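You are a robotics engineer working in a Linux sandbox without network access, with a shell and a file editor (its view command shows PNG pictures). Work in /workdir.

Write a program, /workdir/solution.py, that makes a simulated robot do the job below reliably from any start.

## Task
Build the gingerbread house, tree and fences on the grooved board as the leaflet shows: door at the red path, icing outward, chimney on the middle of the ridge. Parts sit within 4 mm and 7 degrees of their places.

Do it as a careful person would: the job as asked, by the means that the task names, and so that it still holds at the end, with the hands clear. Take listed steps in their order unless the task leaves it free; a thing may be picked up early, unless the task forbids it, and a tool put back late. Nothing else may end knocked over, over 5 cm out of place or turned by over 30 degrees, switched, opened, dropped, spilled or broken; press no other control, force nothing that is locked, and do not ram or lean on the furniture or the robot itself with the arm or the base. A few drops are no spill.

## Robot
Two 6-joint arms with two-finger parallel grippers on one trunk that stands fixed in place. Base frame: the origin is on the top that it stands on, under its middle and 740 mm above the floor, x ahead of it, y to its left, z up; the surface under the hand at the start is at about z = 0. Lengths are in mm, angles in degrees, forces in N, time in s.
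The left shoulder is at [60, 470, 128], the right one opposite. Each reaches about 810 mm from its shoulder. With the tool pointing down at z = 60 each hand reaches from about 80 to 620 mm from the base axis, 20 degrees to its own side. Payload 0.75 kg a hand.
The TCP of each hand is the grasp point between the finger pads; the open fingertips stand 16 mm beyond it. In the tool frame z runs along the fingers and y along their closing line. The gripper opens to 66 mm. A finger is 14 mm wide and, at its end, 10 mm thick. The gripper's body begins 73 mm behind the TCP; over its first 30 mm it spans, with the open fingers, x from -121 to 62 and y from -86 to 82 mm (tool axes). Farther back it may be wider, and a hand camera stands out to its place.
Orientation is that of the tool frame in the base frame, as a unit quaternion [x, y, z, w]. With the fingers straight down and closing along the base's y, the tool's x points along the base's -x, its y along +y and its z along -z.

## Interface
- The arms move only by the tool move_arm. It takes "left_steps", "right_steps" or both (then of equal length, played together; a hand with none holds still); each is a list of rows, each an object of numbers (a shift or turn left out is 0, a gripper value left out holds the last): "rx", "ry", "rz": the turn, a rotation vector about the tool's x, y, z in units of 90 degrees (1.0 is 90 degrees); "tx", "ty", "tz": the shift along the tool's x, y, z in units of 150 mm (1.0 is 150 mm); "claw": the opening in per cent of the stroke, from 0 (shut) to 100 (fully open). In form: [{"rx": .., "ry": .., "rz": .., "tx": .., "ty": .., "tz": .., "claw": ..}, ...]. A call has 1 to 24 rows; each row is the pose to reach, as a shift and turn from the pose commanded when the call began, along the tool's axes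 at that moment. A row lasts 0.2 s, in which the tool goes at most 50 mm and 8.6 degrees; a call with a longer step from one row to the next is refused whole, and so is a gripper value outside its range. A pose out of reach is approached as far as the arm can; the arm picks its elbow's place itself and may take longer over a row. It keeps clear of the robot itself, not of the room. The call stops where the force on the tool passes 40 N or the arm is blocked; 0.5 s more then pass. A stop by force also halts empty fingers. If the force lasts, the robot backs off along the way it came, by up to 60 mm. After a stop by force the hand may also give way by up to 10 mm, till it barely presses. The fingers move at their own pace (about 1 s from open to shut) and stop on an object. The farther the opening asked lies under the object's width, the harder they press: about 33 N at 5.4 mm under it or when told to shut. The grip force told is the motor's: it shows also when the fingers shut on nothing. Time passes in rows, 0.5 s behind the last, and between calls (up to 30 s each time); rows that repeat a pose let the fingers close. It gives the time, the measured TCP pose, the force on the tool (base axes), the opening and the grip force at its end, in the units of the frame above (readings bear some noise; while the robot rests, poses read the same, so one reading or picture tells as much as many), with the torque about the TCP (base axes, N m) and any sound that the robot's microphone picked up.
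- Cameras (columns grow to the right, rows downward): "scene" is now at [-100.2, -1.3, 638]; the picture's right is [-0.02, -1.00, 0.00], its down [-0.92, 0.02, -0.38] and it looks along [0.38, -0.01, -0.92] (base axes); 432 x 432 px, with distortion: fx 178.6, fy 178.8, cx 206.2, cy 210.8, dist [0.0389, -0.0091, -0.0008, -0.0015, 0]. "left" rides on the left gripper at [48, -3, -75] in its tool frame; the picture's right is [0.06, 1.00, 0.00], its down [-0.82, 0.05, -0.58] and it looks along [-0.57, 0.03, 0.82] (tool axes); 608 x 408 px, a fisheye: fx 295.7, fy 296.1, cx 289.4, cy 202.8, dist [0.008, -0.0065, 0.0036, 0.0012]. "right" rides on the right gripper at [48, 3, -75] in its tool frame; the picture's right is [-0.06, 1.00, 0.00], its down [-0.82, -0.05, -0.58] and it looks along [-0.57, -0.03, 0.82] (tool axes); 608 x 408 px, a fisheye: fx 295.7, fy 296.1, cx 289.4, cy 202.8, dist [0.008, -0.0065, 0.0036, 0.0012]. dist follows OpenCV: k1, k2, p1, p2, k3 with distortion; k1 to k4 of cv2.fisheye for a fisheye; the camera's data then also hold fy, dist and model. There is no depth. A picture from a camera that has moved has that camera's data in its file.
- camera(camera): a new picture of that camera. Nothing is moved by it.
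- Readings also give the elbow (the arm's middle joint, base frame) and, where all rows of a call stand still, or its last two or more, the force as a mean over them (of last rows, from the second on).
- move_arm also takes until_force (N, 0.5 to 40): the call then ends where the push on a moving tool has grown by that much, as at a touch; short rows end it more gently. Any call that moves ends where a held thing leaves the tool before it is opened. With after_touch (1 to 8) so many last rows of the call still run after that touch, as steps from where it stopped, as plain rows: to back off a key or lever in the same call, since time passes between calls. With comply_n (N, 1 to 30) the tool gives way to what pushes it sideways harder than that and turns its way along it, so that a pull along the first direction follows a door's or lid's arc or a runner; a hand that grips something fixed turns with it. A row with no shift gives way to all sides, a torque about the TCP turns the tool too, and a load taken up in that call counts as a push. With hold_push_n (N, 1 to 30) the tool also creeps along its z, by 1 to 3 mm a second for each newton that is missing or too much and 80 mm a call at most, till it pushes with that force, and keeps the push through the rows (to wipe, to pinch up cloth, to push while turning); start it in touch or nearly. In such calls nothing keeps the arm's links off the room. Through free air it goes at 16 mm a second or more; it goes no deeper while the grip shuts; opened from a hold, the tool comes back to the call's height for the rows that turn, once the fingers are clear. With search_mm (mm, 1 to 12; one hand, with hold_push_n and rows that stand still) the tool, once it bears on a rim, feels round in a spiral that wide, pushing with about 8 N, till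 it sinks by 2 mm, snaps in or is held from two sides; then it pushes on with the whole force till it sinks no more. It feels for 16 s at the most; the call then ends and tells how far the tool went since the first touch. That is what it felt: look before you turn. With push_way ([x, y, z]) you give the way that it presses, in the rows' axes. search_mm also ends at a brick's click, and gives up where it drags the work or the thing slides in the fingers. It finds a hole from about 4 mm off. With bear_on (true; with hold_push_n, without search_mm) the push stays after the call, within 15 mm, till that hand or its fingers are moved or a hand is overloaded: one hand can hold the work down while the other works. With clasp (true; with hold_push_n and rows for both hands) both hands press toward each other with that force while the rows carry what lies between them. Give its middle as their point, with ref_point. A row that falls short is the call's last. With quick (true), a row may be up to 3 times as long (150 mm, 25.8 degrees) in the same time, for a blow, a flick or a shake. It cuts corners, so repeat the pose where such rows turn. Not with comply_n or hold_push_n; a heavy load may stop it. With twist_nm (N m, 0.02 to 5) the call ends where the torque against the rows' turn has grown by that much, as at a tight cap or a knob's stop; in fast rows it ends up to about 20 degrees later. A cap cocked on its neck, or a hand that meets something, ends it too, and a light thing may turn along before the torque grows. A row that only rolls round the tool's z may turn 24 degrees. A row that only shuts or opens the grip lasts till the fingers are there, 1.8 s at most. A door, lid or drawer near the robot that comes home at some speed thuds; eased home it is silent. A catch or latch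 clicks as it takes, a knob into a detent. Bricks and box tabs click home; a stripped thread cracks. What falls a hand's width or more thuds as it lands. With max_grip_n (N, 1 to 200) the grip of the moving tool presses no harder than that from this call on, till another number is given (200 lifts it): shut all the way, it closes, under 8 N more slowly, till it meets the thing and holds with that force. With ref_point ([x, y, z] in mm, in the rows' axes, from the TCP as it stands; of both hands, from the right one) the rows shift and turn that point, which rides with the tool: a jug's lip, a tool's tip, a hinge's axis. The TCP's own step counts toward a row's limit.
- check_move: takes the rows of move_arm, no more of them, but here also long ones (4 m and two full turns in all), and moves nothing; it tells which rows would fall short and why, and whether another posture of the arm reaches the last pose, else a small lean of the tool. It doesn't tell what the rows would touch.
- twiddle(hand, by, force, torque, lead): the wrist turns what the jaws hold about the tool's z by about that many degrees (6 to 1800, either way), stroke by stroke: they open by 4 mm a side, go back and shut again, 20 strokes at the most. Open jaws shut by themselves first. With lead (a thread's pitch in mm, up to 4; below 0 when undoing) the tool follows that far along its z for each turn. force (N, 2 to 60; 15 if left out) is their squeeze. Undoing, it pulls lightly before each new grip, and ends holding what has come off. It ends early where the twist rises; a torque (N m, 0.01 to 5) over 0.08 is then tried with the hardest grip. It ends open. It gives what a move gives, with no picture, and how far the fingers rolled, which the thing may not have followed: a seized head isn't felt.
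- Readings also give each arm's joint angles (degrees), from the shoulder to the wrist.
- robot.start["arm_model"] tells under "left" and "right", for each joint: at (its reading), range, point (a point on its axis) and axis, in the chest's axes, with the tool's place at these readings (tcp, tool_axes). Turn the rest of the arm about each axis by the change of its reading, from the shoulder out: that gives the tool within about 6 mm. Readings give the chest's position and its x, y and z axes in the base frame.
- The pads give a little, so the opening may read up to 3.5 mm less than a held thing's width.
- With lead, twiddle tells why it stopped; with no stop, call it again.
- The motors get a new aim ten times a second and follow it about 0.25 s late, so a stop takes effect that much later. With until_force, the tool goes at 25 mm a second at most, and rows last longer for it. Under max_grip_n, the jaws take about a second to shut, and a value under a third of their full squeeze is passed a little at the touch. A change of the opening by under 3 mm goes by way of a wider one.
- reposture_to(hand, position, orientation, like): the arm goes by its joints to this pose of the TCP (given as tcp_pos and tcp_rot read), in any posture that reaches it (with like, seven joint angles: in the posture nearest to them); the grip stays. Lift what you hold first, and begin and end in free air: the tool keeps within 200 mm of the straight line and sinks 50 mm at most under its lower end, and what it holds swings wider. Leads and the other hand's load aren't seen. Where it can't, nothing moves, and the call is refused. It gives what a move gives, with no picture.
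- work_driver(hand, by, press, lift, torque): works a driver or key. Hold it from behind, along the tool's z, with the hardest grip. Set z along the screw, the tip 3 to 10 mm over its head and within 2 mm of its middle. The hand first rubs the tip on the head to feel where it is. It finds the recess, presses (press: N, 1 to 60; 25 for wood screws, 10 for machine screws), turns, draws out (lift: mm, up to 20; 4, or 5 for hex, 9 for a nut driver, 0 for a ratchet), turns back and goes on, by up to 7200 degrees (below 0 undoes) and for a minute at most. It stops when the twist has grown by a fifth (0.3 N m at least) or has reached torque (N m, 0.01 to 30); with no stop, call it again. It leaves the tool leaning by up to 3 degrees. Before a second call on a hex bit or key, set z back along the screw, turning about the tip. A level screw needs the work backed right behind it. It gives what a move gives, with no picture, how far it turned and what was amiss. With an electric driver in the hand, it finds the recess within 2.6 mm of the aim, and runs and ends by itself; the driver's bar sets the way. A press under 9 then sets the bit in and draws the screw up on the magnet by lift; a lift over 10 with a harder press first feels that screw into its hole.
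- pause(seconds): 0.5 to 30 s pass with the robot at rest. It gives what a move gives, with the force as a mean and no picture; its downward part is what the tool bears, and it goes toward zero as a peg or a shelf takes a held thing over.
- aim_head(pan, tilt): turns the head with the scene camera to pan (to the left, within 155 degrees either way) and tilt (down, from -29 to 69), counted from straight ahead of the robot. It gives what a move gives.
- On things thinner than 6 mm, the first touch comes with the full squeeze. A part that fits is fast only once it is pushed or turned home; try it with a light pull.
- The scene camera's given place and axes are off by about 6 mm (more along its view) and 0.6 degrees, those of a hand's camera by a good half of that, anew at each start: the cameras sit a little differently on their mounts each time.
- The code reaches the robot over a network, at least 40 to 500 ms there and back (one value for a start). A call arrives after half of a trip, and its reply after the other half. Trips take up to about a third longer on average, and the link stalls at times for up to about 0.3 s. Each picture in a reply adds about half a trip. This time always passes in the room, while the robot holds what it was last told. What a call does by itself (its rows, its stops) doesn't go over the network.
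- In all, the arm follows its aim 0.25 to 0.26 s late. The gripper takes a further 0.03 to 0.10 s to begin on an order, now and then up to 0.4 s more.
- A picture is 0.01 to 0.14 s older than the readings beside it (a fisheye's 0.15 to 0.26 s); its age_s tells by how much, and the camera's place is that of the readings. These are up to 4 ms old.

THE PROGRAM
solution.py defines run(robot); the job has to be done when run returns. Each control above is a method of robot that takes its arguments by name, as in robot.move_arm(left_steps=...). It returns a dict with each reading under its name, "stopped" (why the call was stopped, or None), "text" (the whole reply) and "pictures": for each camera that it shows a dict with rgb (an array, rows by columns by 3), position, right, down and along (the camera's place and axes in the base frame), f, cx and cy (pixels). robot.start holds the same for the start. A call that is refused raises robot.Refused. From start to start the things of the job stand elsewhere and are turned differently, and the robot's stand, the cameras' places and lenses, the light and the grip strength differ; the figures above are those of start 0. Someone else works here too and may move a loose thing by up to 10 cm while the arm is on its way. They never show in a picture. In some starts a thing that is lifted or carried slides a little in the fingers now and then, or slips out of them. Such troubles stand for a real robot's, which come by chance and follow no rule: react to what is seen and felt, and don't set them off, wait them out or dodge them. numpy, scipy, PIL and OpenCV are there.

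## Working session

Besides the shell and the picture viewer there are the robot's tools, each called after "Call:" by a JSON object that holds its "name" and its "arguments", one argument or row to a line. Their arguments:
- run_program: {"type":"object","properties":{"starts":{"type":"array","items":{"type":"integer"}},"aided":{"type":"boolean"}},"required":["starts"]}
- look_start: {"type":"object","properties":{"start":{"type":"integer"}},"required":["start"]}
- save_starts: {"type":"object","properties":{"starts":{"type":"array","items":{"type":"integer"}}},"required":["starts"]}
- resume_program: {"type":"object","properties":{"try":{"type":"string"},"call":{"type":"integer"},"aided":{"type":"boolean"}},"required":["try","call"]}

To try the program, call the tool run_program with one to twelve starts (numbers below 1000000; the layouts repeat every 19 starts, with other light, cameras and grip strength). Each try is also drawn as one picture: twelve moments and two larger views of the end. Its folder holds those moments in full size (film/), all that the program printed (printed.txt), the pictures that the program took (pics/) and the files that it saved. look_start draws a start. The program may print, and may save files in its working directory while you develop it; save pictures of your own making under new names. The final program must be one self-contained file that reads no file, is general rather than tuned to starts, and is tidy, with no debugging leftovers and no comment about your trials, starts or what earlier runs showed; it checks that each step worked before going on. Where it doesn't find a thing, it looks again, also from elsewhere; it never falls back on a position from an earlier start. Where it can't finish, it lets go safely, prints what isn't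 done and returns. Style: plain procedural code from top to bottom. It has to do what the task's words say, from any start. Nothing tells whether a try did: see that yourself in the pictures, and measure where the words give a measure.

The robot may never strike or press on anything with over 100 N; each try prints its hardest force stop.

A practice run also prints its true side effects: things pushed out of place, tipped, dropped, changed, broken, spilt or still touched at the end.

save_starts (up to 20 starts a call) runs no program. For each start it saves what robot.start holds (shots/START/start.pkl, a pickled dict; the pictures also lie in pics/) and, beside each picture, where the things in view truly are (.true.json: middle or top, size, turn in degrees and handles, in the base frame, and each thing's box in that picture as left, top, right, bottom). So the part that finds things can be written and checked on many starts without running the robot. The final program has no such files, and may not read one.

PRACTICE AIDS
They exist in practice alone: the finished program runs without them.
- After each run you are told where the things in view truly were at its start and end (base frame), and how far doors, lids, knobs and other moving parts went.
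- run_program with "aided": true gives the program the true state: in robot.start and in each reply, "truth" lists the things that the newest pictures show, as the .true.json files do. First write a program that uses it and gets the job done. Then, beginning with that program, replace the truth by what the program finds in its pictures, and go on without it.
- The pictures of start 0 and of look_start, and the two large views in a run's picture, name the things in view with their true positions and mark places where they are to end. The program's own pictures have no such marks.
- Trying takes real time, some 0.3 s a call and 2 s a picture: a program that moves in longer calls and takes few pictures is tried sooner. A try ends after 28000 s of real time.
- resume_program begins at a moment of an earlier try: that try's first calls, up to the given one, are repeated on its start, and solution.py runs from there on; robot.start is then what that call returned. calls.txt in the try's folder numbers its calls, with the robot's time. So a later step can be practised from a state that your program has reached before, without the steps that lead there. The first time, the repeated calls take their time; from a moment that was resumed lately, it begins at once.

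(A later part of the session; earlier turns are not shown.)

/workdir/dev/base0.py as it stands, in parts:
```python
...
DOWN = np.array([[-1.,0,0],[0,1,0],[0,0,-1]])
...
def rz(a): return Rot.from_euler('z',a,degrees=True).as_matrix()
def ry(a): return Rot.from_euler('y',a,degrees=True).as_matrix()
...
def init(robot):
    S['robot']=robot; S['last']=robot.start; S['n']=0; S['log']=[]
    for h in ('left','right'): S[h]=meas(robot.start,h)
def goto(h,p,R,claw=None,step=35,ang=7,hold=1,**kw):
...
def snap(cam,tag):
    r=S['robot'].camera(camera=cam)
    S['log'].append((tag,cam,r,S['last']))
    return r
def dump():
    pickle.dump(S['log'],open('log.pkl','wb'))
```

```bash
cd /workdir; ls -R runs | head -60; cat runs/002_start0/calls.txt | cut -c1-200 | head; python3 -c "
import cv2,numpy as np,glob
fs=sorted(glob.glob('runs/002_start0/pics/*right.png'))
print(fs)
ims=[cv2.imread(f)[::-1,::-1] for f in fs[-6:]]
m=np.vstack([np.hstack(ims[i*3:i*3+3]) for i in range(2)])
cv2.imwrite('/tmp/m.png',m)
"
```

```text
runs:
002_start0

runs/002_start0:
calls.txt
film
film.png
log.pkl
pics
printed.txt
solution.py

runs/002_start0/film:
00_0s.png
01_0s.png
02_6s.png
03_6s.png
04_6s.png
05_11s.png
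06_11s.png
07_16s.png
08_16s.png
09_16s.png
10_16s.png
11_16s.png

runs/002_start0/pics:
000_left.json
000_left.png
000_right.json
000_right.png
000_scene.json
000_scene.png
002_right.json
002_right.png
004_right.json
004_right.png
007_right.json
007_right.png
009_right.json
009_right.png
011_right.json
011_right.png
013_right.json
013_right.png
016_right.json
016_right.png
018_scene.json
018_scene.png
1 2.0 s move_arm
2 2.2 s camera
3 4.2 s move_arm
4 4.3 s camera
5 5.9 s move_arm
6 6.1 s camera
7 7.7 s move_arm
8 7.8 s camera
9 9.2 s move_arm
10 9.4 s camera
['runs/002_start0/pics/000_right.png', 'runs/002_start0/pics/002_right.png', 'runs/002_start0/pics/004_right.png', 'runs/002_start0/pics/007_right.png', 'runs/002_start0/pics/009_right.png', 'runs/002_start0/pics/011_right.png', 'runs/002_start0/pics/013_right.png', 'runs/002_start0/pics/016_right.png']
```

View /tmp/m.png

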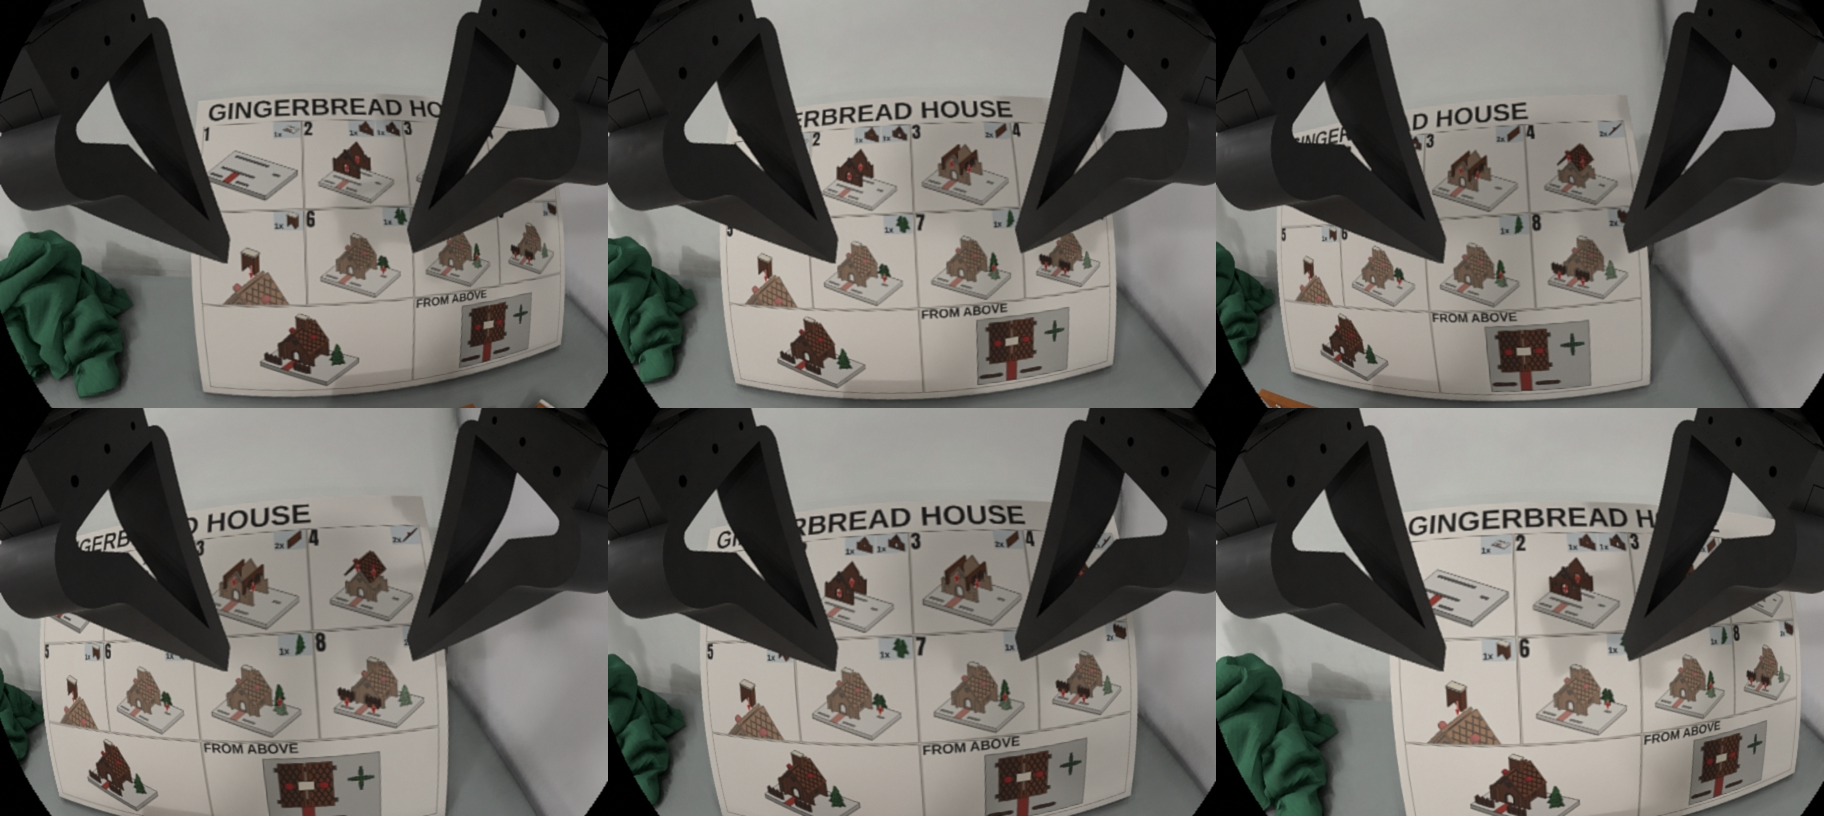

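View /workdir/runs/002_start0/film.png

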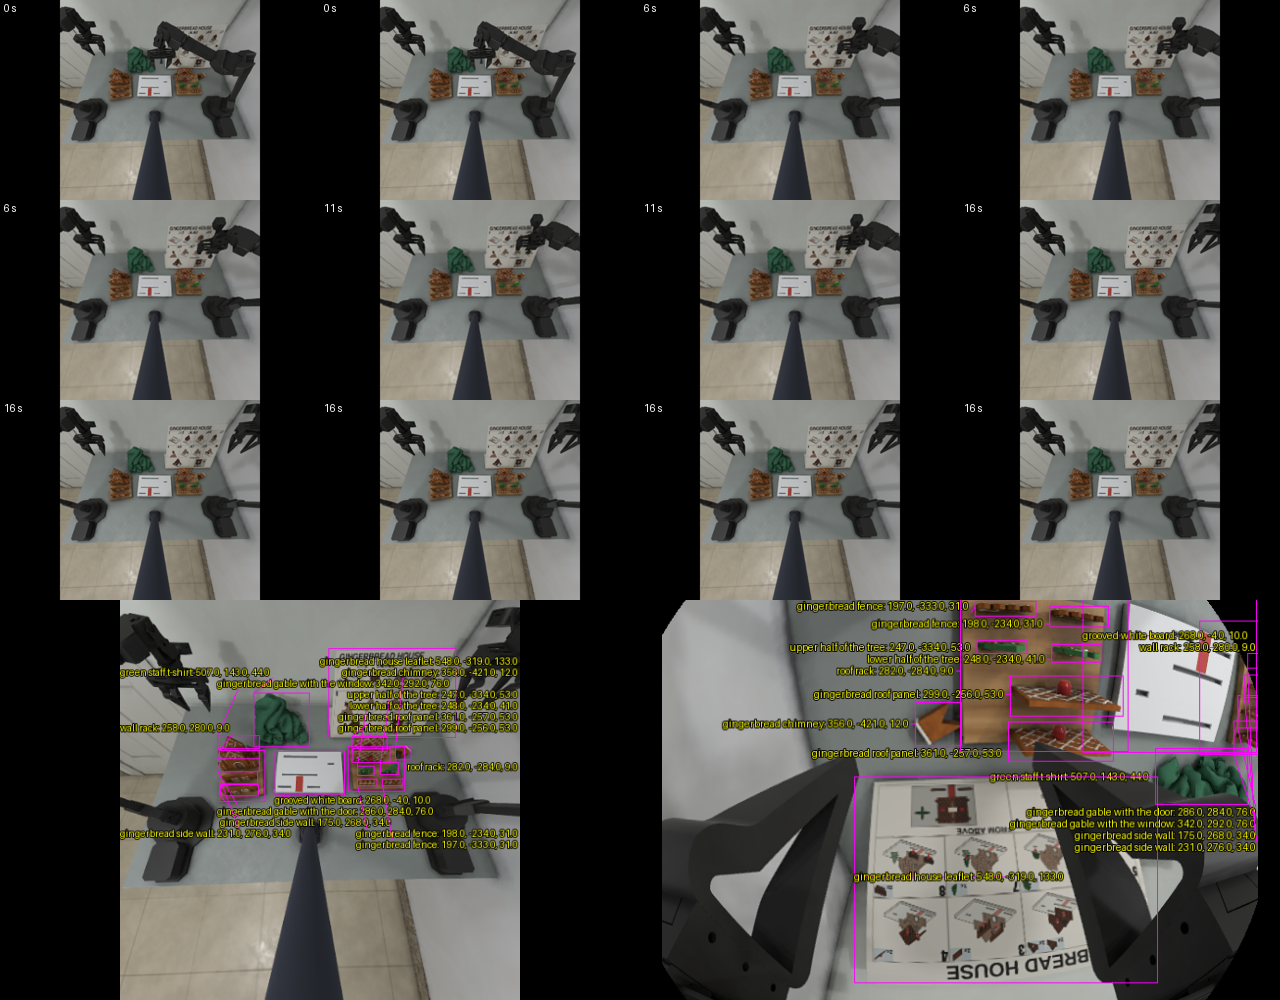

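```bash
cd /workdir; cat >> dev/base0.py <<'EOF'
CAMP={'left':np.array([48,-3,-75.]),'right':np.array([48,3,-75.])}
def camgoto(h,target,dist,pitch,yaw=0,**kw):
    # put the camera dist from target, looking at it; pitch = how far the tool is tipped forward
    R=rz(yaw)@ry(-pitch)@DOWN
    al=R@np.array([-0.57,0.03 if h=='left' else -0.03,0.82])
    c=np.array(target,float)-al*dist
    return goto(h,c-R@CAMP[h],R,**kw)
EOF
cat dev/base0.py > solution.py; cat >> solution.py <<'EOF'
def run(robot):
    init(robot)
    r=goto('right',[280,-200,300],DOWN)
    for z,ys in [(215,[-265,-370,-470]),(150,[-470,-370,-265,-165])]:
        for y in ys:
            camgoto('right',[452+z*96/265,y,z+12],135,35); snap('right','leaf')
    goto('right',[330,-300,300],DOWN)
    for t,d,p,yw in [([200,-284,40],170,0,0),([250,-284,60],170,0,0),([300,-256,60],170,0,0),([300,-256,60],180,0,-60),([356,-421,12],150,0,0),([356,-421,12],150,0,-90),([356,-421,12],170,-25,-90)]:
        camgoto('right',t,d,p,yw); snap('right','rack')
    goto('left',[330,280,300],DOWN)
    for t,d,p,yw in [([175,268,40],190,0,8),([286,284,110],170,0,8),([286,284,110],170,15,8),([320,284,110],190,0,-70),([220,284,70],210,0,-70)]:
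        camgoto('left',t,d,p,yw); snap('left','rack')
    dump()
EOF
```

```text
(no output)
```

Call:
{"name": "run_program", "arguments": {
  "starts": [0],
  "aided": true
}}

```text
start 0: the program ran to its end; ended at 49 s after 41 calls; force stops 1, the hardest at 48 N; side effects: none; picture: runs/003_start0/film.png
truly, at the start (base frame, mm): grooved white board middle [268.0, -4.0, 10.0], turned -92.0 degrees; gingerbread gable with the door middle [286.0, 284.0, 76.0], turned -82.0 degrees; gingerbread gable with the window middle [342.0, 292.0, 76.0], turned -82.0 degrees; gingerbread side wall middle [175.0, 268.0, 34.0], turned -82.0 degrees; gingerbread roof panel middle [299.0, -256.0, 53.0], turned -90.0 degrees; gingerbread fence middle [198.0, -234.0, 31.0], turned -90.0 degrees; gingerbread side wall middle [231.0, 276.0, 34.0], turned -82.0 degrees; gingerbread roof panel middle [361.0, -257.0, 53.0], turned -90.0 degrees; gingerbread fence middle [197.0, -333.0, 31.0], turned -90.0 degrees; lower half of the tree middle [248.0, -234.0, 41.0], turned -90.0 degrees; upper half of the tree middle [247.0, -334.0, 53.0], turned -90.0 degrees; gingerbread chimney middle [356.0, -421.0, 12.0], turned -152.0 degrees; wall rack middle [258.0, 280.0, 9.0], turned -82.0 degrees; green staff t-shirt middle [507.0, 143.0, 44.0]; roof rack middle [282.0, -284.0, 9.0], turned -90.0 degrees; gingerbread house leaflet middle [548.0, -319.0, 133.0], turned -91.0 degrees
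truly, at the end (base frame, mm): grooved white board middle [268.0, -4.0, 10.0], turned -92.0 degrees; gingerbread gable with the door middle [286.0, 284.0, 76.0], turned -82.0 degrees; gingerbread gable with the window middle [342.0, 292.0, 76.0], turned -82.0 degrees; gingerbread side wall middle [175.0, 268.0, 34.0], turned -82.0 degrees; gingerbread roof panel middle [313.0, -308.0, 54.0], turned -88.0 degrees; gingerbread fence middle [206.0, -290.0, 31.0], turned -88.0 degrees; gingerbread side wall middle [231.0, 276.0, 34.0], turned -82.0 degrees; gingerbread roof panel middle [370.0, -307.0, 53.0], turned -88.0 degrees; gingerbread fence middle [209.0, -390.0, 31.0], turned -88.0 degrees; lower half of the tree middle [256.0, -289.0, 41.0], turned -88.0 degrees; upper half of the tree middle [259.0, -389.0, 53.0], turned -88.0 degrees; gingerbread chimney middle [354.0, -471.0, 12.0], turned -177.0 degrees; roof rack middle [292.0, -338.0, 9.0], turned -88.0 degrees; wall rack middle [258.0, 280.0, 9.0], turned -82.0 degrees; gingerbread house leaflet middle [548.0, -319.0, 133.0], turned -91.0 degrees; green staff t-shirt middle [507.0, 143.0, 44.0]
right cmd [ 280. -200.  300.] err [ 0.8  1.6 -3. ] [ 0.1  0.1 -0.1] F [4.2, 6.3, 2.8] w 66.1 []
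right cmd [ 485.7 -264.   239.6] err [-1.9 -2.6  2.1] [ 1.1 -0.  -0.4] F [0.4, 0.9, 3.1] w 66.1 []
right cmd [ 485.7 -369.   239.6] err [-0.4 -1.2 -6.4] [ 0.7  0.9 -0.4] F [6.2, 2.2, 2.0] w 66.1 []
right cmd [ 485.7 -469.   239.6] err [-0.5 -0.9 -8.5] [ 1.2  0.9 -0.2] F [6.0, -0.1, 2.5] w 66.1 []
right cmd [ 462.1 -469.   174.6] err [-1.1 -0.7 -7.1] [ 1.2  0.9 -0.2] F [6.9, 0.4, 0.8] w 66.1 []
right cmd [ 462.1 -369.   174.6] err [-3.9 -1.6 -3.3] [ 0.9  0.4 -0.2] F [-4.8, -1.9, -1.4] w 66.1 []
right cmd [ 462.1 -264.   174.6] err [-1.4 -3.4 -1.9] [ 0.7  0.4 -0.3] F [-4.0, -4.2, -1.5] w 66.1 []
right cmd [ 462.1 -164.   174.6] err [-3.2 -0.9 -0.6] [ 0.5  0.3 -0.1] F [-4.9, -5.3, -0.7] w 66.1 []
right cmd [ 330. -300.  300.] err [ 1.1  0.9 -6.5] [ 0.   0.9 -0.3] F [0.4, 0.7, -3.3] w 66.1 []
right cmd [ 151.1 -281.9  104.4] err [0.9 1.8 2. ] [ 0.5 -0.2 -0.2] F [2.0, 3.9, 0.2] w 66.1 []
right cmd [ 201.1 -281.9  124.4] err [-2.4 -0.6 -0.9] [ 0.5 -0.3 -0.1] F [-2.9, -2.3, -1.8] w 66.1 []
right cmd [ 251.1 -253.9  124.4] err [-4.1 -1.2 -0.4] [ 0.2 -0.1 -0.2] F [-3.2, -3.1, -2.0] w 66.1 []
right cmd [ 274.8 -207.5  132.6] err [-2.  -1.4  0.7] [ 0.5 -0.1 -0. ] F [-2.9, -4.3, -2.6] w 66.1 []
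STOP stopped in row 8 (right hand): the force on the tool passed its limit at 48 N (the readings are from after the stop); the commanded pose is now the measured one
right cmd [ 357.5 -383.5   60. ] err [ 1.9 85.2 55.8] [  5.6  -3.3 -18.7] F [-4.5, -2.9, -0.2] w 66.1 []
right cmd [ 358.1 -403.9   91. ] err [-4.7 86.3 51.6] [  5.7  -2.9 -18.6] F [5.8, 0.9, -0.3] w 66.1 []
left cmd [330. 280. 300.] err [ 1.7  0.2 -5.6] [ 0.5  0.6 -0.1] F [0.6, 0.2, -2.8] w 66.1 []
left cmd [115.7 256.9 120.8] err [ 2.5 -0.4  0.7] [-0.3 -0.7  0.1] F [0.4, -0.2, 3.1] w 66.1 []
left cmd [237.9 275.1 174.4] err [-0.1  1.6 -1.4] [ 0.  -0.6  0.1] F [-3.1, 2.3, -2.6] w 66.1 []
left cmd [223.  273.  159.5] err [ 2.5 -0.5 -1. ] [ 0.3 -0.1 -0.2] F [2.1, -3.5, 1.1] w 66.1 []
left cmd [296.8 339.7 190.8] err [-1.6  1.   0.7] [-0.1 -0.6  0.2] F [-3.8, 1.3, -2.0] w 66.1 []
left cmd [192.4 350.2 167.2] err [ 2.  -3.2  0.9] [-0.4 -0.7  0.1] F [3.3, -3.4, 0.7] w 66.1 []
```

```bash
cd /workdir; cat > dev/mont.py <<'EOF'
import cv2,numpy as np,sys
def mont(ims,cols,out='/tmp/m.png'):
    ims=list(ims)
    while len(ims)%cols: ims.append(ims[0]*0)
    cv2.imwrite(out,np.vstack([np.hstack(ims[i:i+cols]) for i in range(0,len(ims),cols)]))
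EOF
python3 -c "
import pickle,sys,cv2,numpy as np
sys.path.insert(0,'dev')
from mont import mont
L=pickle.load(open('runs/003_start0/log.pkl','rb'))
ims=[l[2]['pictures'][l[1]]['rgb'][::-1,::-1,::-1] for l in L]
print(len(ims))
c=[cv2.resize(np.clip(i[110:400,190:440]*1.5,0,255).astype('u1'),None,fx=1.8,fy=1.8,interpolation=cv2.INTER_CUBIC) for i in ims[:7]]
mont(c,4)
mont(ims[7:11]+ims[14:],3,'/tmp/m2.png')
"
```

```text
19
```

View /tmp/m.png

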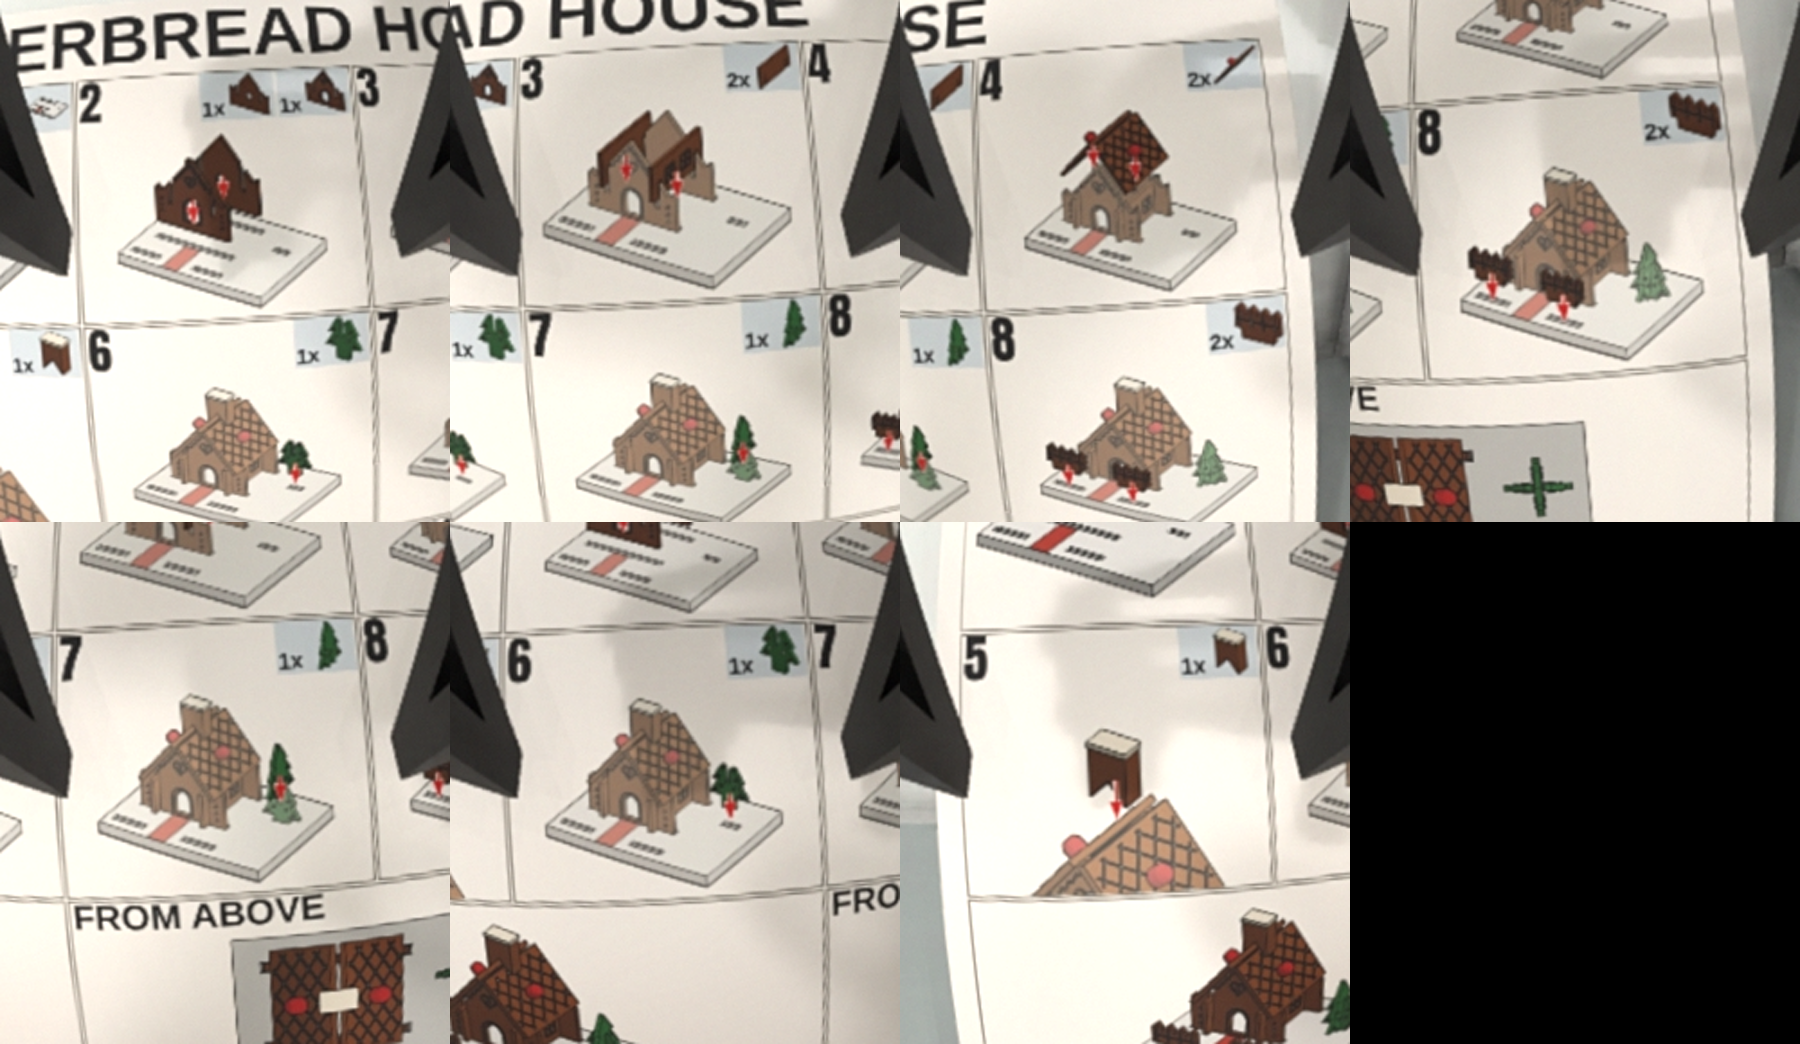

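View /tmp/m2.png

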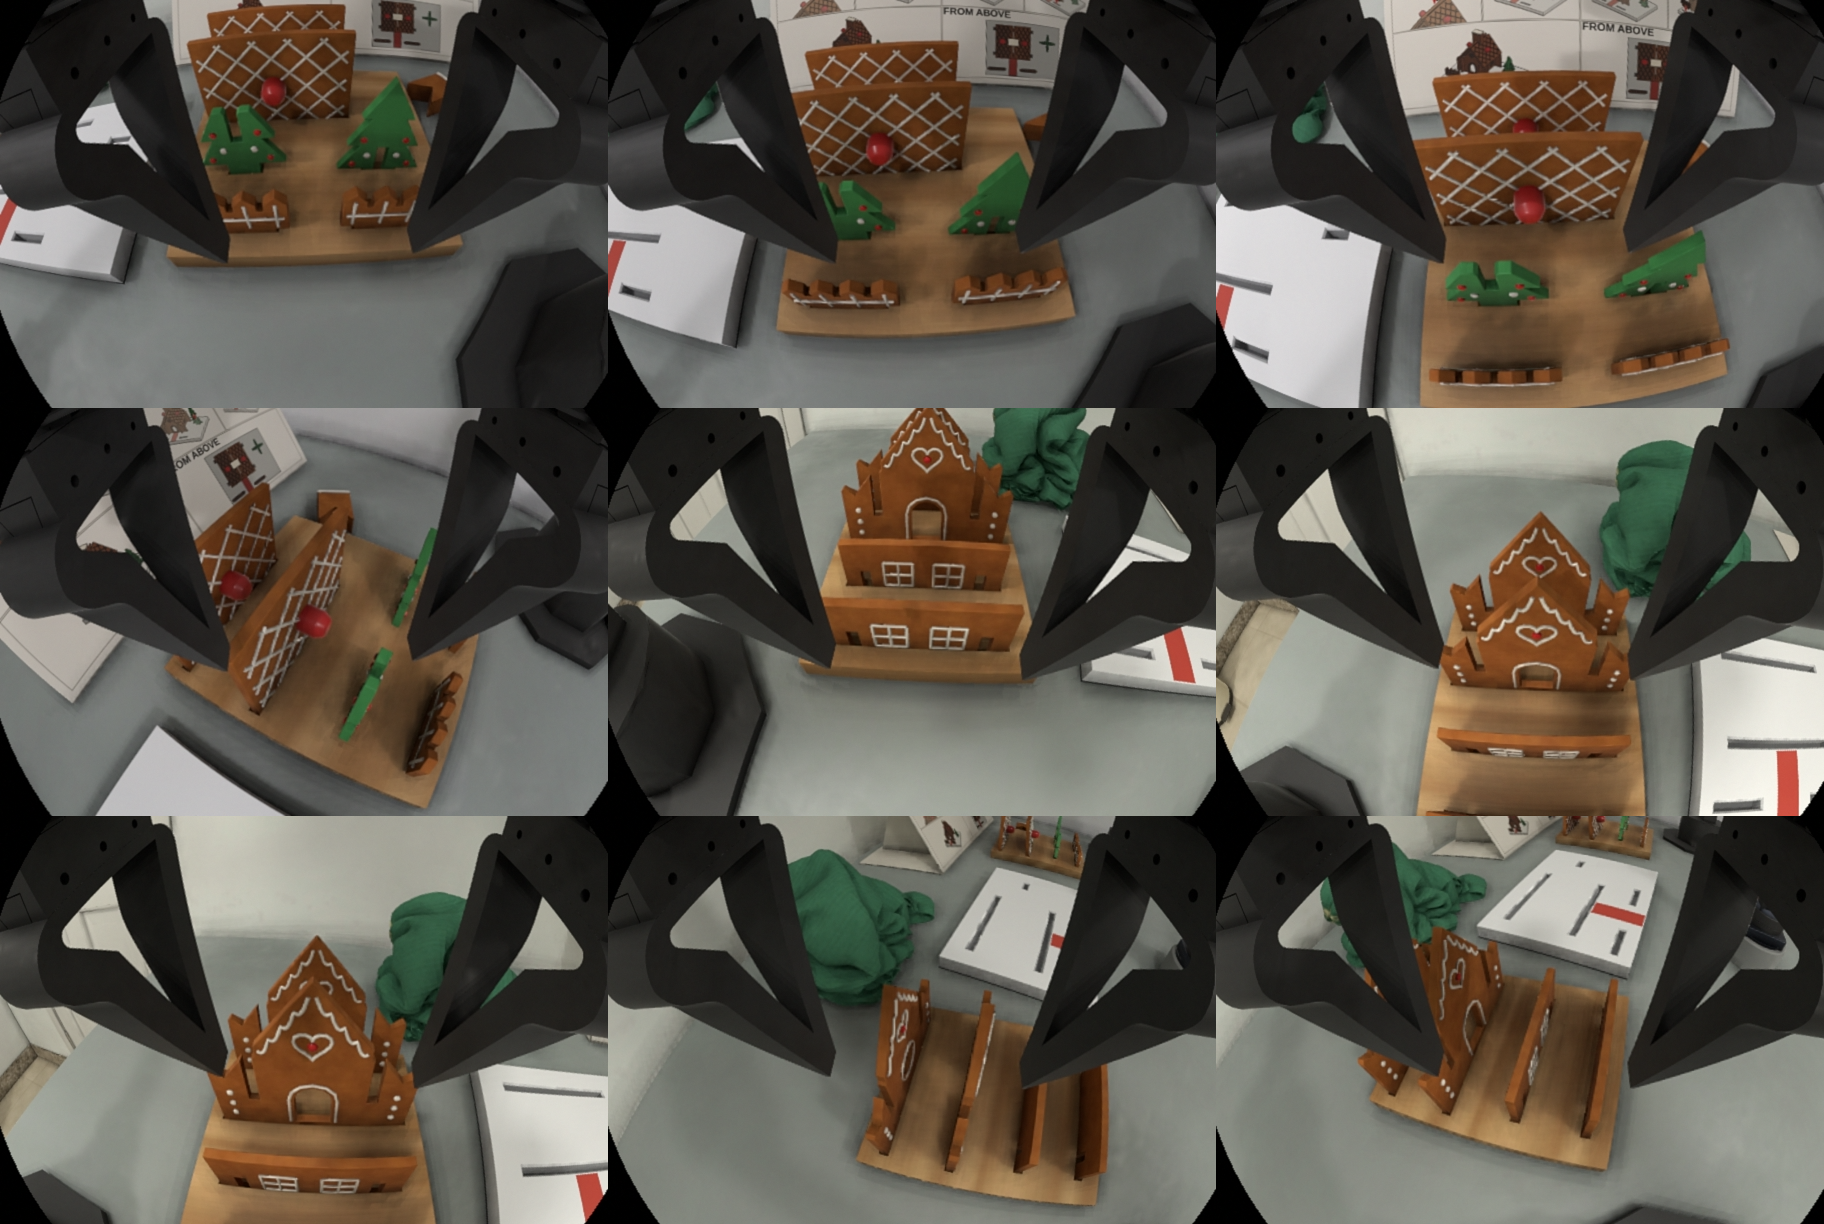

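```bash
cd /workdir
cat dev/base0.py > solution.py; cat >> solution.py <<'EOF'
def run(robot):
    init(robot)
    B=np.array([268,-4,20.])
    goto('right',[250,-300,280],DOWN)
    for h,sg in (('left',1),('right',-1)):
        goto(h,[280,100*sg,280],DOWN)
        for off,d,p,yw in [((0,0,0),260,-30,0),((0,0,0),240,-15,0),((0,0,0),260,-10,-40*sg),((0,0,0),260,-10,-90*sg),((0,0,0),260,-10,30*sg),((-40,30,0),150,-25,0),((40,-60,0),150,-25,0),((0,0,0),150,-25,-90*sg)]:
            camgoto(h,B+off,d,p,yw,hold=2); snap(h,'board')
        goto(h,[280,100*sg,280],DOWN)
        goto(h,[250,330*sg,280],DOWN)
    # look at the left gripper with the right camera
    for yw in (0,45,90,-45):
        goto('left',[280,60,150],rz(yw)@DOWN,claw=10 if yw else 100,hold=6)
        camgoto('right',[280,60,215],330,50,90,hold=2); snap('right','grip'); snap('left','own')
    snap('scene','s')
    dump()
EOF
```

```text
(no output)
```

Call:
{"name": "run_program", "arguments": {
  "starts": [0],
  "aided": true
}}

```text
start 0: the program ran to its end; ended at 86 s after 57 calls; force stops 0; side effects: none; picture: runs/004_start0/film.png
truly, at the start (base frame, mm): grooved white board middle [268.0, -4.0, 10.0], turned -92.0 degrees; gingerbread gable with the door middle [286.0, 284.0, 76.0], turned -82.0 degrees; gingerbread gable with the window middle [342.0, 292.0, 76.0], turned -82.0 degrees; gingerbread side wall middle [175.0, 268.0, 34.0], turned -82.0 degrees; gingerbread roof panel middle [299.0, -256.0, 53.0], turned -90.0 degrees; gingerbread fence middle [198.0, -234.0, 31.0], turned -90.0 degrees; gingerbread side wall middle [231.0, 276.0, 34.0], turned -82.0 degrees; gingerbread roof panel middle [361.0, -257.0, 53.0], turned -90.0 degrees; gingerbread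 fence middle [197.0, -333.0, 31.0], turned -90.0 degrees; lower half of the tree middle [248.0, -234.0, 41.0], turned -90.0 degrees; upper half of the tree middle [247.0, -334.0, 53.0], turned -90.0 degrees; gingerbread chimney middle [356.0, -421.0, 12.0], turned -152.0 degrees; wall rack middle [258.0, 280.0, 9.0], turned -82.0 degrees; green staff t-shirt middle [507.0, 143.0, 44.0]; roof rack middle [282.0, -284.0, 9.0], turned -90.0 degrees; gingerbread house leaflet middle [548.0, -319.0, 133.0], turned -91.0 degrees
truly, at the end (base frame, mm): grooved white board middle [268.0, -4.0, 10.0], turned -92.0 degrees; gingerbread gable with the door middle [286.0, 284.0, 76.0], turned -82.0 degrees; gingerbread gable with the window middle [342.0, 292.0, 76.0], turned -82.0 degrees; gingerbread side wall middle [175.0, 268.0, 34.0], turned -82.0 degrees; gingerbread roof panel middle [299.0, -256.0, 53.0], turned -90.0 degrees; gingerbread fence middle [198.0, -234.0, 31.0], turned -90.0 degrees; gingerbread side wall middle [231.0, 276.0, 34.0], turned -82.0 degrees; gingerbread roof panel middle [361.0, -257.0, 53.0], turned -90.0 degrees; gingerbread fence middle [197.0, -333.0, 31.0], turned -90.0 degrees; lower half of the tree middle [248.0, -234.0, 41.0], turned -90.0 degrees; upper half of the tree middle [247.0, -334.0, 53.0], turned -90.0 degrees; gingerbread chimney middle [356.0, -421.0, 12.0], turned -152.0 degrees; roof rack middle [282.0, -284.0, 9.0], turned -90.0 degrees; green staff t-shirt middle [507.0, 143.0, 44.0]; wall rack middle [258.0, 280.0, 9.0], turned -82.0 degrees; gingerbread house leaflet middle [548.0, -319.0, 133.0], turned -91.0 degrees
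 [ 1.4 -1.6  0.3] F [4.3, -9.2, 1.8] w 66.1 []
left cmd [205.7 -45.5 173.5] err [2.7 8.  0.3] [ 1.2 -2.  -0.1] F [-2.9, 9.0, -2.8] w 66.1 []
left cmd [214.3  24.5  79.4] err [ 6.5  8.4 -3.7] [ 0.9 -1.9  0.2] F [2.9, -4.6, 0.3] w 66.1 []
left cmd [294.3 -65.5  79.4] err [-12.5  29.8   2.8] [ 0.6 -2.2 -0.3] F [-2.9, 2.8, 1.0] w 66.1 []
left cmd [266.5   9.7  79.4] err [ 14.  -37.4   2.4] [-0.9 -2.2 83.2] F [-1.4, 1.4, 1.9] w 66.1 []
left cmd [280. 100. 280.] err [ -95.5 -104.    -2.4] [-1.4 -2.3 82.6] F [-2.1, 9.1, -5.2] w 66.1 []
left cmd [250. 330. 280.] err [-213.8 -338.3  -13. ] [-0.6 -3.3 82.5] F [-0.9, 3.1, -4.4] w 66.1 []
right cmd [ 280. -100.  280.] err [-2.5 -1.1 -0.2] [0.5 0.  0.1] F [-4.3, -7.4, -5.4] w 66.1 []
right cmd [250.3   0.8 189.8] err [-1.4  1.   2. ] [-0.1 -0.2  0.3] F [-5.9, -8.0, -3.4] w 66.1 []
right cmd [2.137e+02 2.000e-01 1.606e+02] err [ 0.6  1.9 -8.6] [-0.9  0.3  0. ] F [4.5, 11.8, 1.5] w 66.1 []
right cmd [207.7 -48.3 173.5] err [ 1.6  1.9 -5.9] [-0.7  0.1 -0.4] F [3.9, 9.4, 2.1] w 66.1 []
right cmd [263.2 -78.7 173.5] err [-1.   2.6 -4.5] [-0.4  0.3 -0.2] F [3.1, 10.3, 2.3] w 66.1 []
right cmd [205.7  37.5 173.5] err [ 0.2 -2.6  2.4] [-0.3 -0.3  0.1] F [-2.8, -6.6, -2.8] w 66.1 []
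right cmd [214.3  27.5  79.4] err [ 0.6 -0.7  2.6] [-0.  -0.5 -0.2] F [-0.3, -1.9, 1.9] w 66.1 []
right cmd [294.3 -62.5  79.4] err [ 2.2  1.9 -7.1] [-0.3  0.7 -0.4] F [6.6, 8.1, -1.6] w 66.1 []
right cmd [266.5 -17.7  79.4] err [0.  0.9 4.2] [ 0.  -0.1 -0.2] F [-4.9, -11.7, -1.6] w 66.1 []
right cmd [ 280. -100.  280.] err [-0.2  3.  -5.3] [-0.5  0.5  0.5] F [3.2, 5.8, 2.2] w 66.1 []
right cmd [ 250. -330.  280.] err [0.4 0.1 1.5] [ 0.6 -0.2 -0.1] F [3.5, 3.0, 2.2] w 66.1 []
left cmd [280.  60. 150.] err [ 34.5 -67.8   3.3] [-0.9 -2.4 82.9] F [-4.9, 9.3, -3.9] w 66.1 []
right cmd [ 273.1 -179.9  233.4] err [-2.6 -1.9  3.7] [ 0.6 -0.7 -0.2] F [0.3, -0.7, 2.2] w 66.1 []
left cmd [280.  60. 150.] err [ 33.4 -69.    3.3] [-0.6 -2.1 67.4] F [-4.3, 9.7, -3.4] w 7.5 []
right cmd [ 273.1 -179.9  233.4] err [-2.8 -2.   3.2] [ 0.6 -0.6 -0.2] F [-0.5, -0.1, 0.5] w 66.1 []
left cmd [280.  60. 150.] err [ 33.5 -69.1   3.3] [ 0.2 -2.  22.7] F [-4.3, 8.1, -1.1] w 7.5 []
right cmd [ 273.1 -179.9  233.4] err [-2.9 -2.   2.9] [ 0.7 -0.5 -0.2] F [-0.7, 0.3, 0.5] w 66.1 []
left cmd [280.  60. 150.] err [ 34.3 -68.8   1. ] [ 0.3 -2.  23. ] F [-0.4, -0.7, 0.7] w 7.5 []
right cmd [ 273.1 -179.9  233.4] err [-3.1 -2.   2. ] [ 0.5 -0.3 -0.2] F [-1.5, -0.7, -0.1] w 66.1 []
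```

```bash
cd /workdir; head -12 runs/004_start0/printed.txt; python3 -c "
import pickle,sys,cv2,numpy as np
sys.path.insert(0,'dev')
from mont import mont
L=pickle.load(open('runs/004_start0/log.pkl','rb'))
for l in L[:8]:
    r=l[3]; print(r['t'],r['left_tcp_pos'],r['left_tcp_rot'],r['left_joint angles'],[ (k,v) for k,v in r.items() if 'allow' in k], r['stopped'])
print(L[3][3]['text'])
ims=[l[2]['pictures'][l[1]]['rgb'][::-1,::-1,::-1] for l in L]
mont([ims[i] for i in (8,13,15,16,18,20,22,19,17)],3)
"
```

```text
right cmd [ 250. -300.  280.] err [ 1.4  1.5 -1.7] [ 0.3  0.1 -0.3] F [3.5, 4.2, 1.9] w 66.1 []
left cmd [280. 100. 280.] err [ 0.7  0.9 -1.4] [ 0.6 -0.3 -0.3] F [-1.3, 2.5, -0.5] w 66.1 []
left cmd [250.3  -8.8 189.8] err [1.7 3.8 1.2] [ 0.8 -2.3  0. ] F [-2.6, 4.3, -0.7] w 66.1 []
left cmd [213.7  -8.2 160.6] err [  2.4   5.4 -10.6] [ 1.7 -1.3 -0.5] F [3.7, -12.6, 1.7] w 66.1 []
left cmd [207.7  40.3 173.5] err [ 3.7  5.6 -7.5] [ 1.6 -1.8  0.4] F [3.3, -9.0, 2.3] w 66.1 []
left cmd [263.2  70.7 173.5] err [ 2.2  4.4 -5.5] [ 1.4 -1.6  0.3] F [4.3, -9.2, 1.8] w 66.1 []
left cmd [205.7 -45.5 173.5] err [2.7 8.  0.3] [ 1.2 -2.  -0.1] F [-2.9, 9.0, -2.8] w 66.1 []
left cmd [214.3  24.5  79.4] err [ 6.5  8.4 -3.7] [ 0.9 -1.9  0.2] F [2.9, -4.6, 0.3] w 66.1 []
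left cmd [294.3 -65.5  79.4] err [-12.5  29.8   2.8] [ 0.6 -2.2 -0.3] F [-2.9, 2.8, 1.0] w 66.1 []
left cmd [266.5   9.7  79.4] err [ 14.  -37.4   2.4] [-0.9 -2.2 83.2] F [-1.4, 1.4, 1.9] w 66.1 []
left cmd [280. 100. 280.] err [ -95.5 -104.    -2.4] [-1.4 -2.3 82.6] F [-2.1, 9.1, -5.2] w 66.1 []
left cmd [250. 330. 280.] err [-213.8 -338.3  -13. ] [-0.6 -3.3 82.5] F [-0.9, 3.1, -4.4] w 66.1 []
6.8 [252.0, -5.0, 191.0] [-0.002, 0.971, 0.007, -0.239] [59.2, 53.0, 0.0, 16.1, 28.0, 123.2, 72.3] [("left joints allow a turn about the tool's z of", [240.0, -100.0])] None
8.8 [216.1, -2.8, 150.0] [0.002, 0.993, 0.015, -0.119] [67.0, 34.8, 0.0, 54.5, 12.0, 97.5, 67.6] [("left joints allow a turn about the tool's z of", [240.0, -100.0])] None
11.3 [211.4, 45.9, 166.0] [0.336, 0.938, 0.048, -0.072] [69.2, 25.7, 0.0, 66.2, 2.7, 97.7, 29.8] [("left joints allow a turn about the tool's z of", [200.0, -140.0])] None
14.2 [265.4, 75.1, 168.0] [0.701, 0.706, 0.08, -0.061] [65.3, 24.6, 0.0, 67.8, -6.2, 97.4, -24.6] [("left joints allow a turn about the tool's z of", [150.0, -200.0])] None
19.2 [208.4, -37.5, 173.8] [-0.257, 0.964, -0.017, -0.065] [70.8, 36.3, 0.0, 46.7, 7.7, 95.6, 101.6] [("left joints allow a turn about the tool's z of", [270.0, -70.0])] None
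21.5 [220.8, 32.9, 75.7] [-0.003, 0.98, 0.007, -0.2] [61.5, 33.1, 0.0, 73.9, 19.9, 85.6, 58.0] [("left joints allow a turn about the tool's z of", [230.0, -110.0])] None
23.4 [281.8, -35.7, 82.2] [0.001, 0.98, 0.006, -0.198] [59.5, 64.1, 0.0, 14.1, 20.9, 113.0, 65.7] [("left joints allow a turn about the tool's z of", [240.0, -110.0])] None
24.7 [280.5, -27.7, 81.8] [0.056, 0.978, 0.02, -0.199] [59.7, 64.9, 0.0, 12.8, 19.7, 115.9, 59.7] [("left joints allow a turn about the tool's z of", [230.0, -110.0])] None
t: 14.2
left_tcp_pos: [265.4, 75.1, 168.0]
left_tcp_rot: [0.701, 0.706, 0.08, -0.061]
left_ft_force: [4.3, -9.2, 1.8]
left_mean force: [4.21, -9.29, 1.71]
left_torque: [0.16, 0.11, 0.05]
left_gripper_width: 66.1
left_grip_force: 0.1
left_joint angles: [65.3, 24.6, 0.0, 67.8, -6.2, 97.4, -24.6]
left_elbow: [133.5, 308.4, 374.5]
right_tcp_pos: [250.1, -299.5, 278.3]
right_tcp_rot: [0.002, 1.0, 0.003, -0.003]
right_ft_force: [1.6, 2.2, 1.0]
right_mean force: [2.55, 1.71, 0.66]
right_torque: [0.01, -0.08, 0.0]
right_gripper_width: 66.1
right_grip_force: 0.2
right_joint angles: [41.5, -18.9, 0.0, 99.9, 0.5, 99.1, 41.8]
right_elbow: [29.8, -498.6, 431.3]
left joints allow a turn about the tool's z of: [150.0, -200.0]
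chest position: [0.0, 0.0, 128.0]
chest axes: [[1.0, 0.0, 0.0], [0.0, 1.0, 0.0], [0.0, 0.0, 1.0]]
head pan, tilt: [-1.2, 67.5]
```

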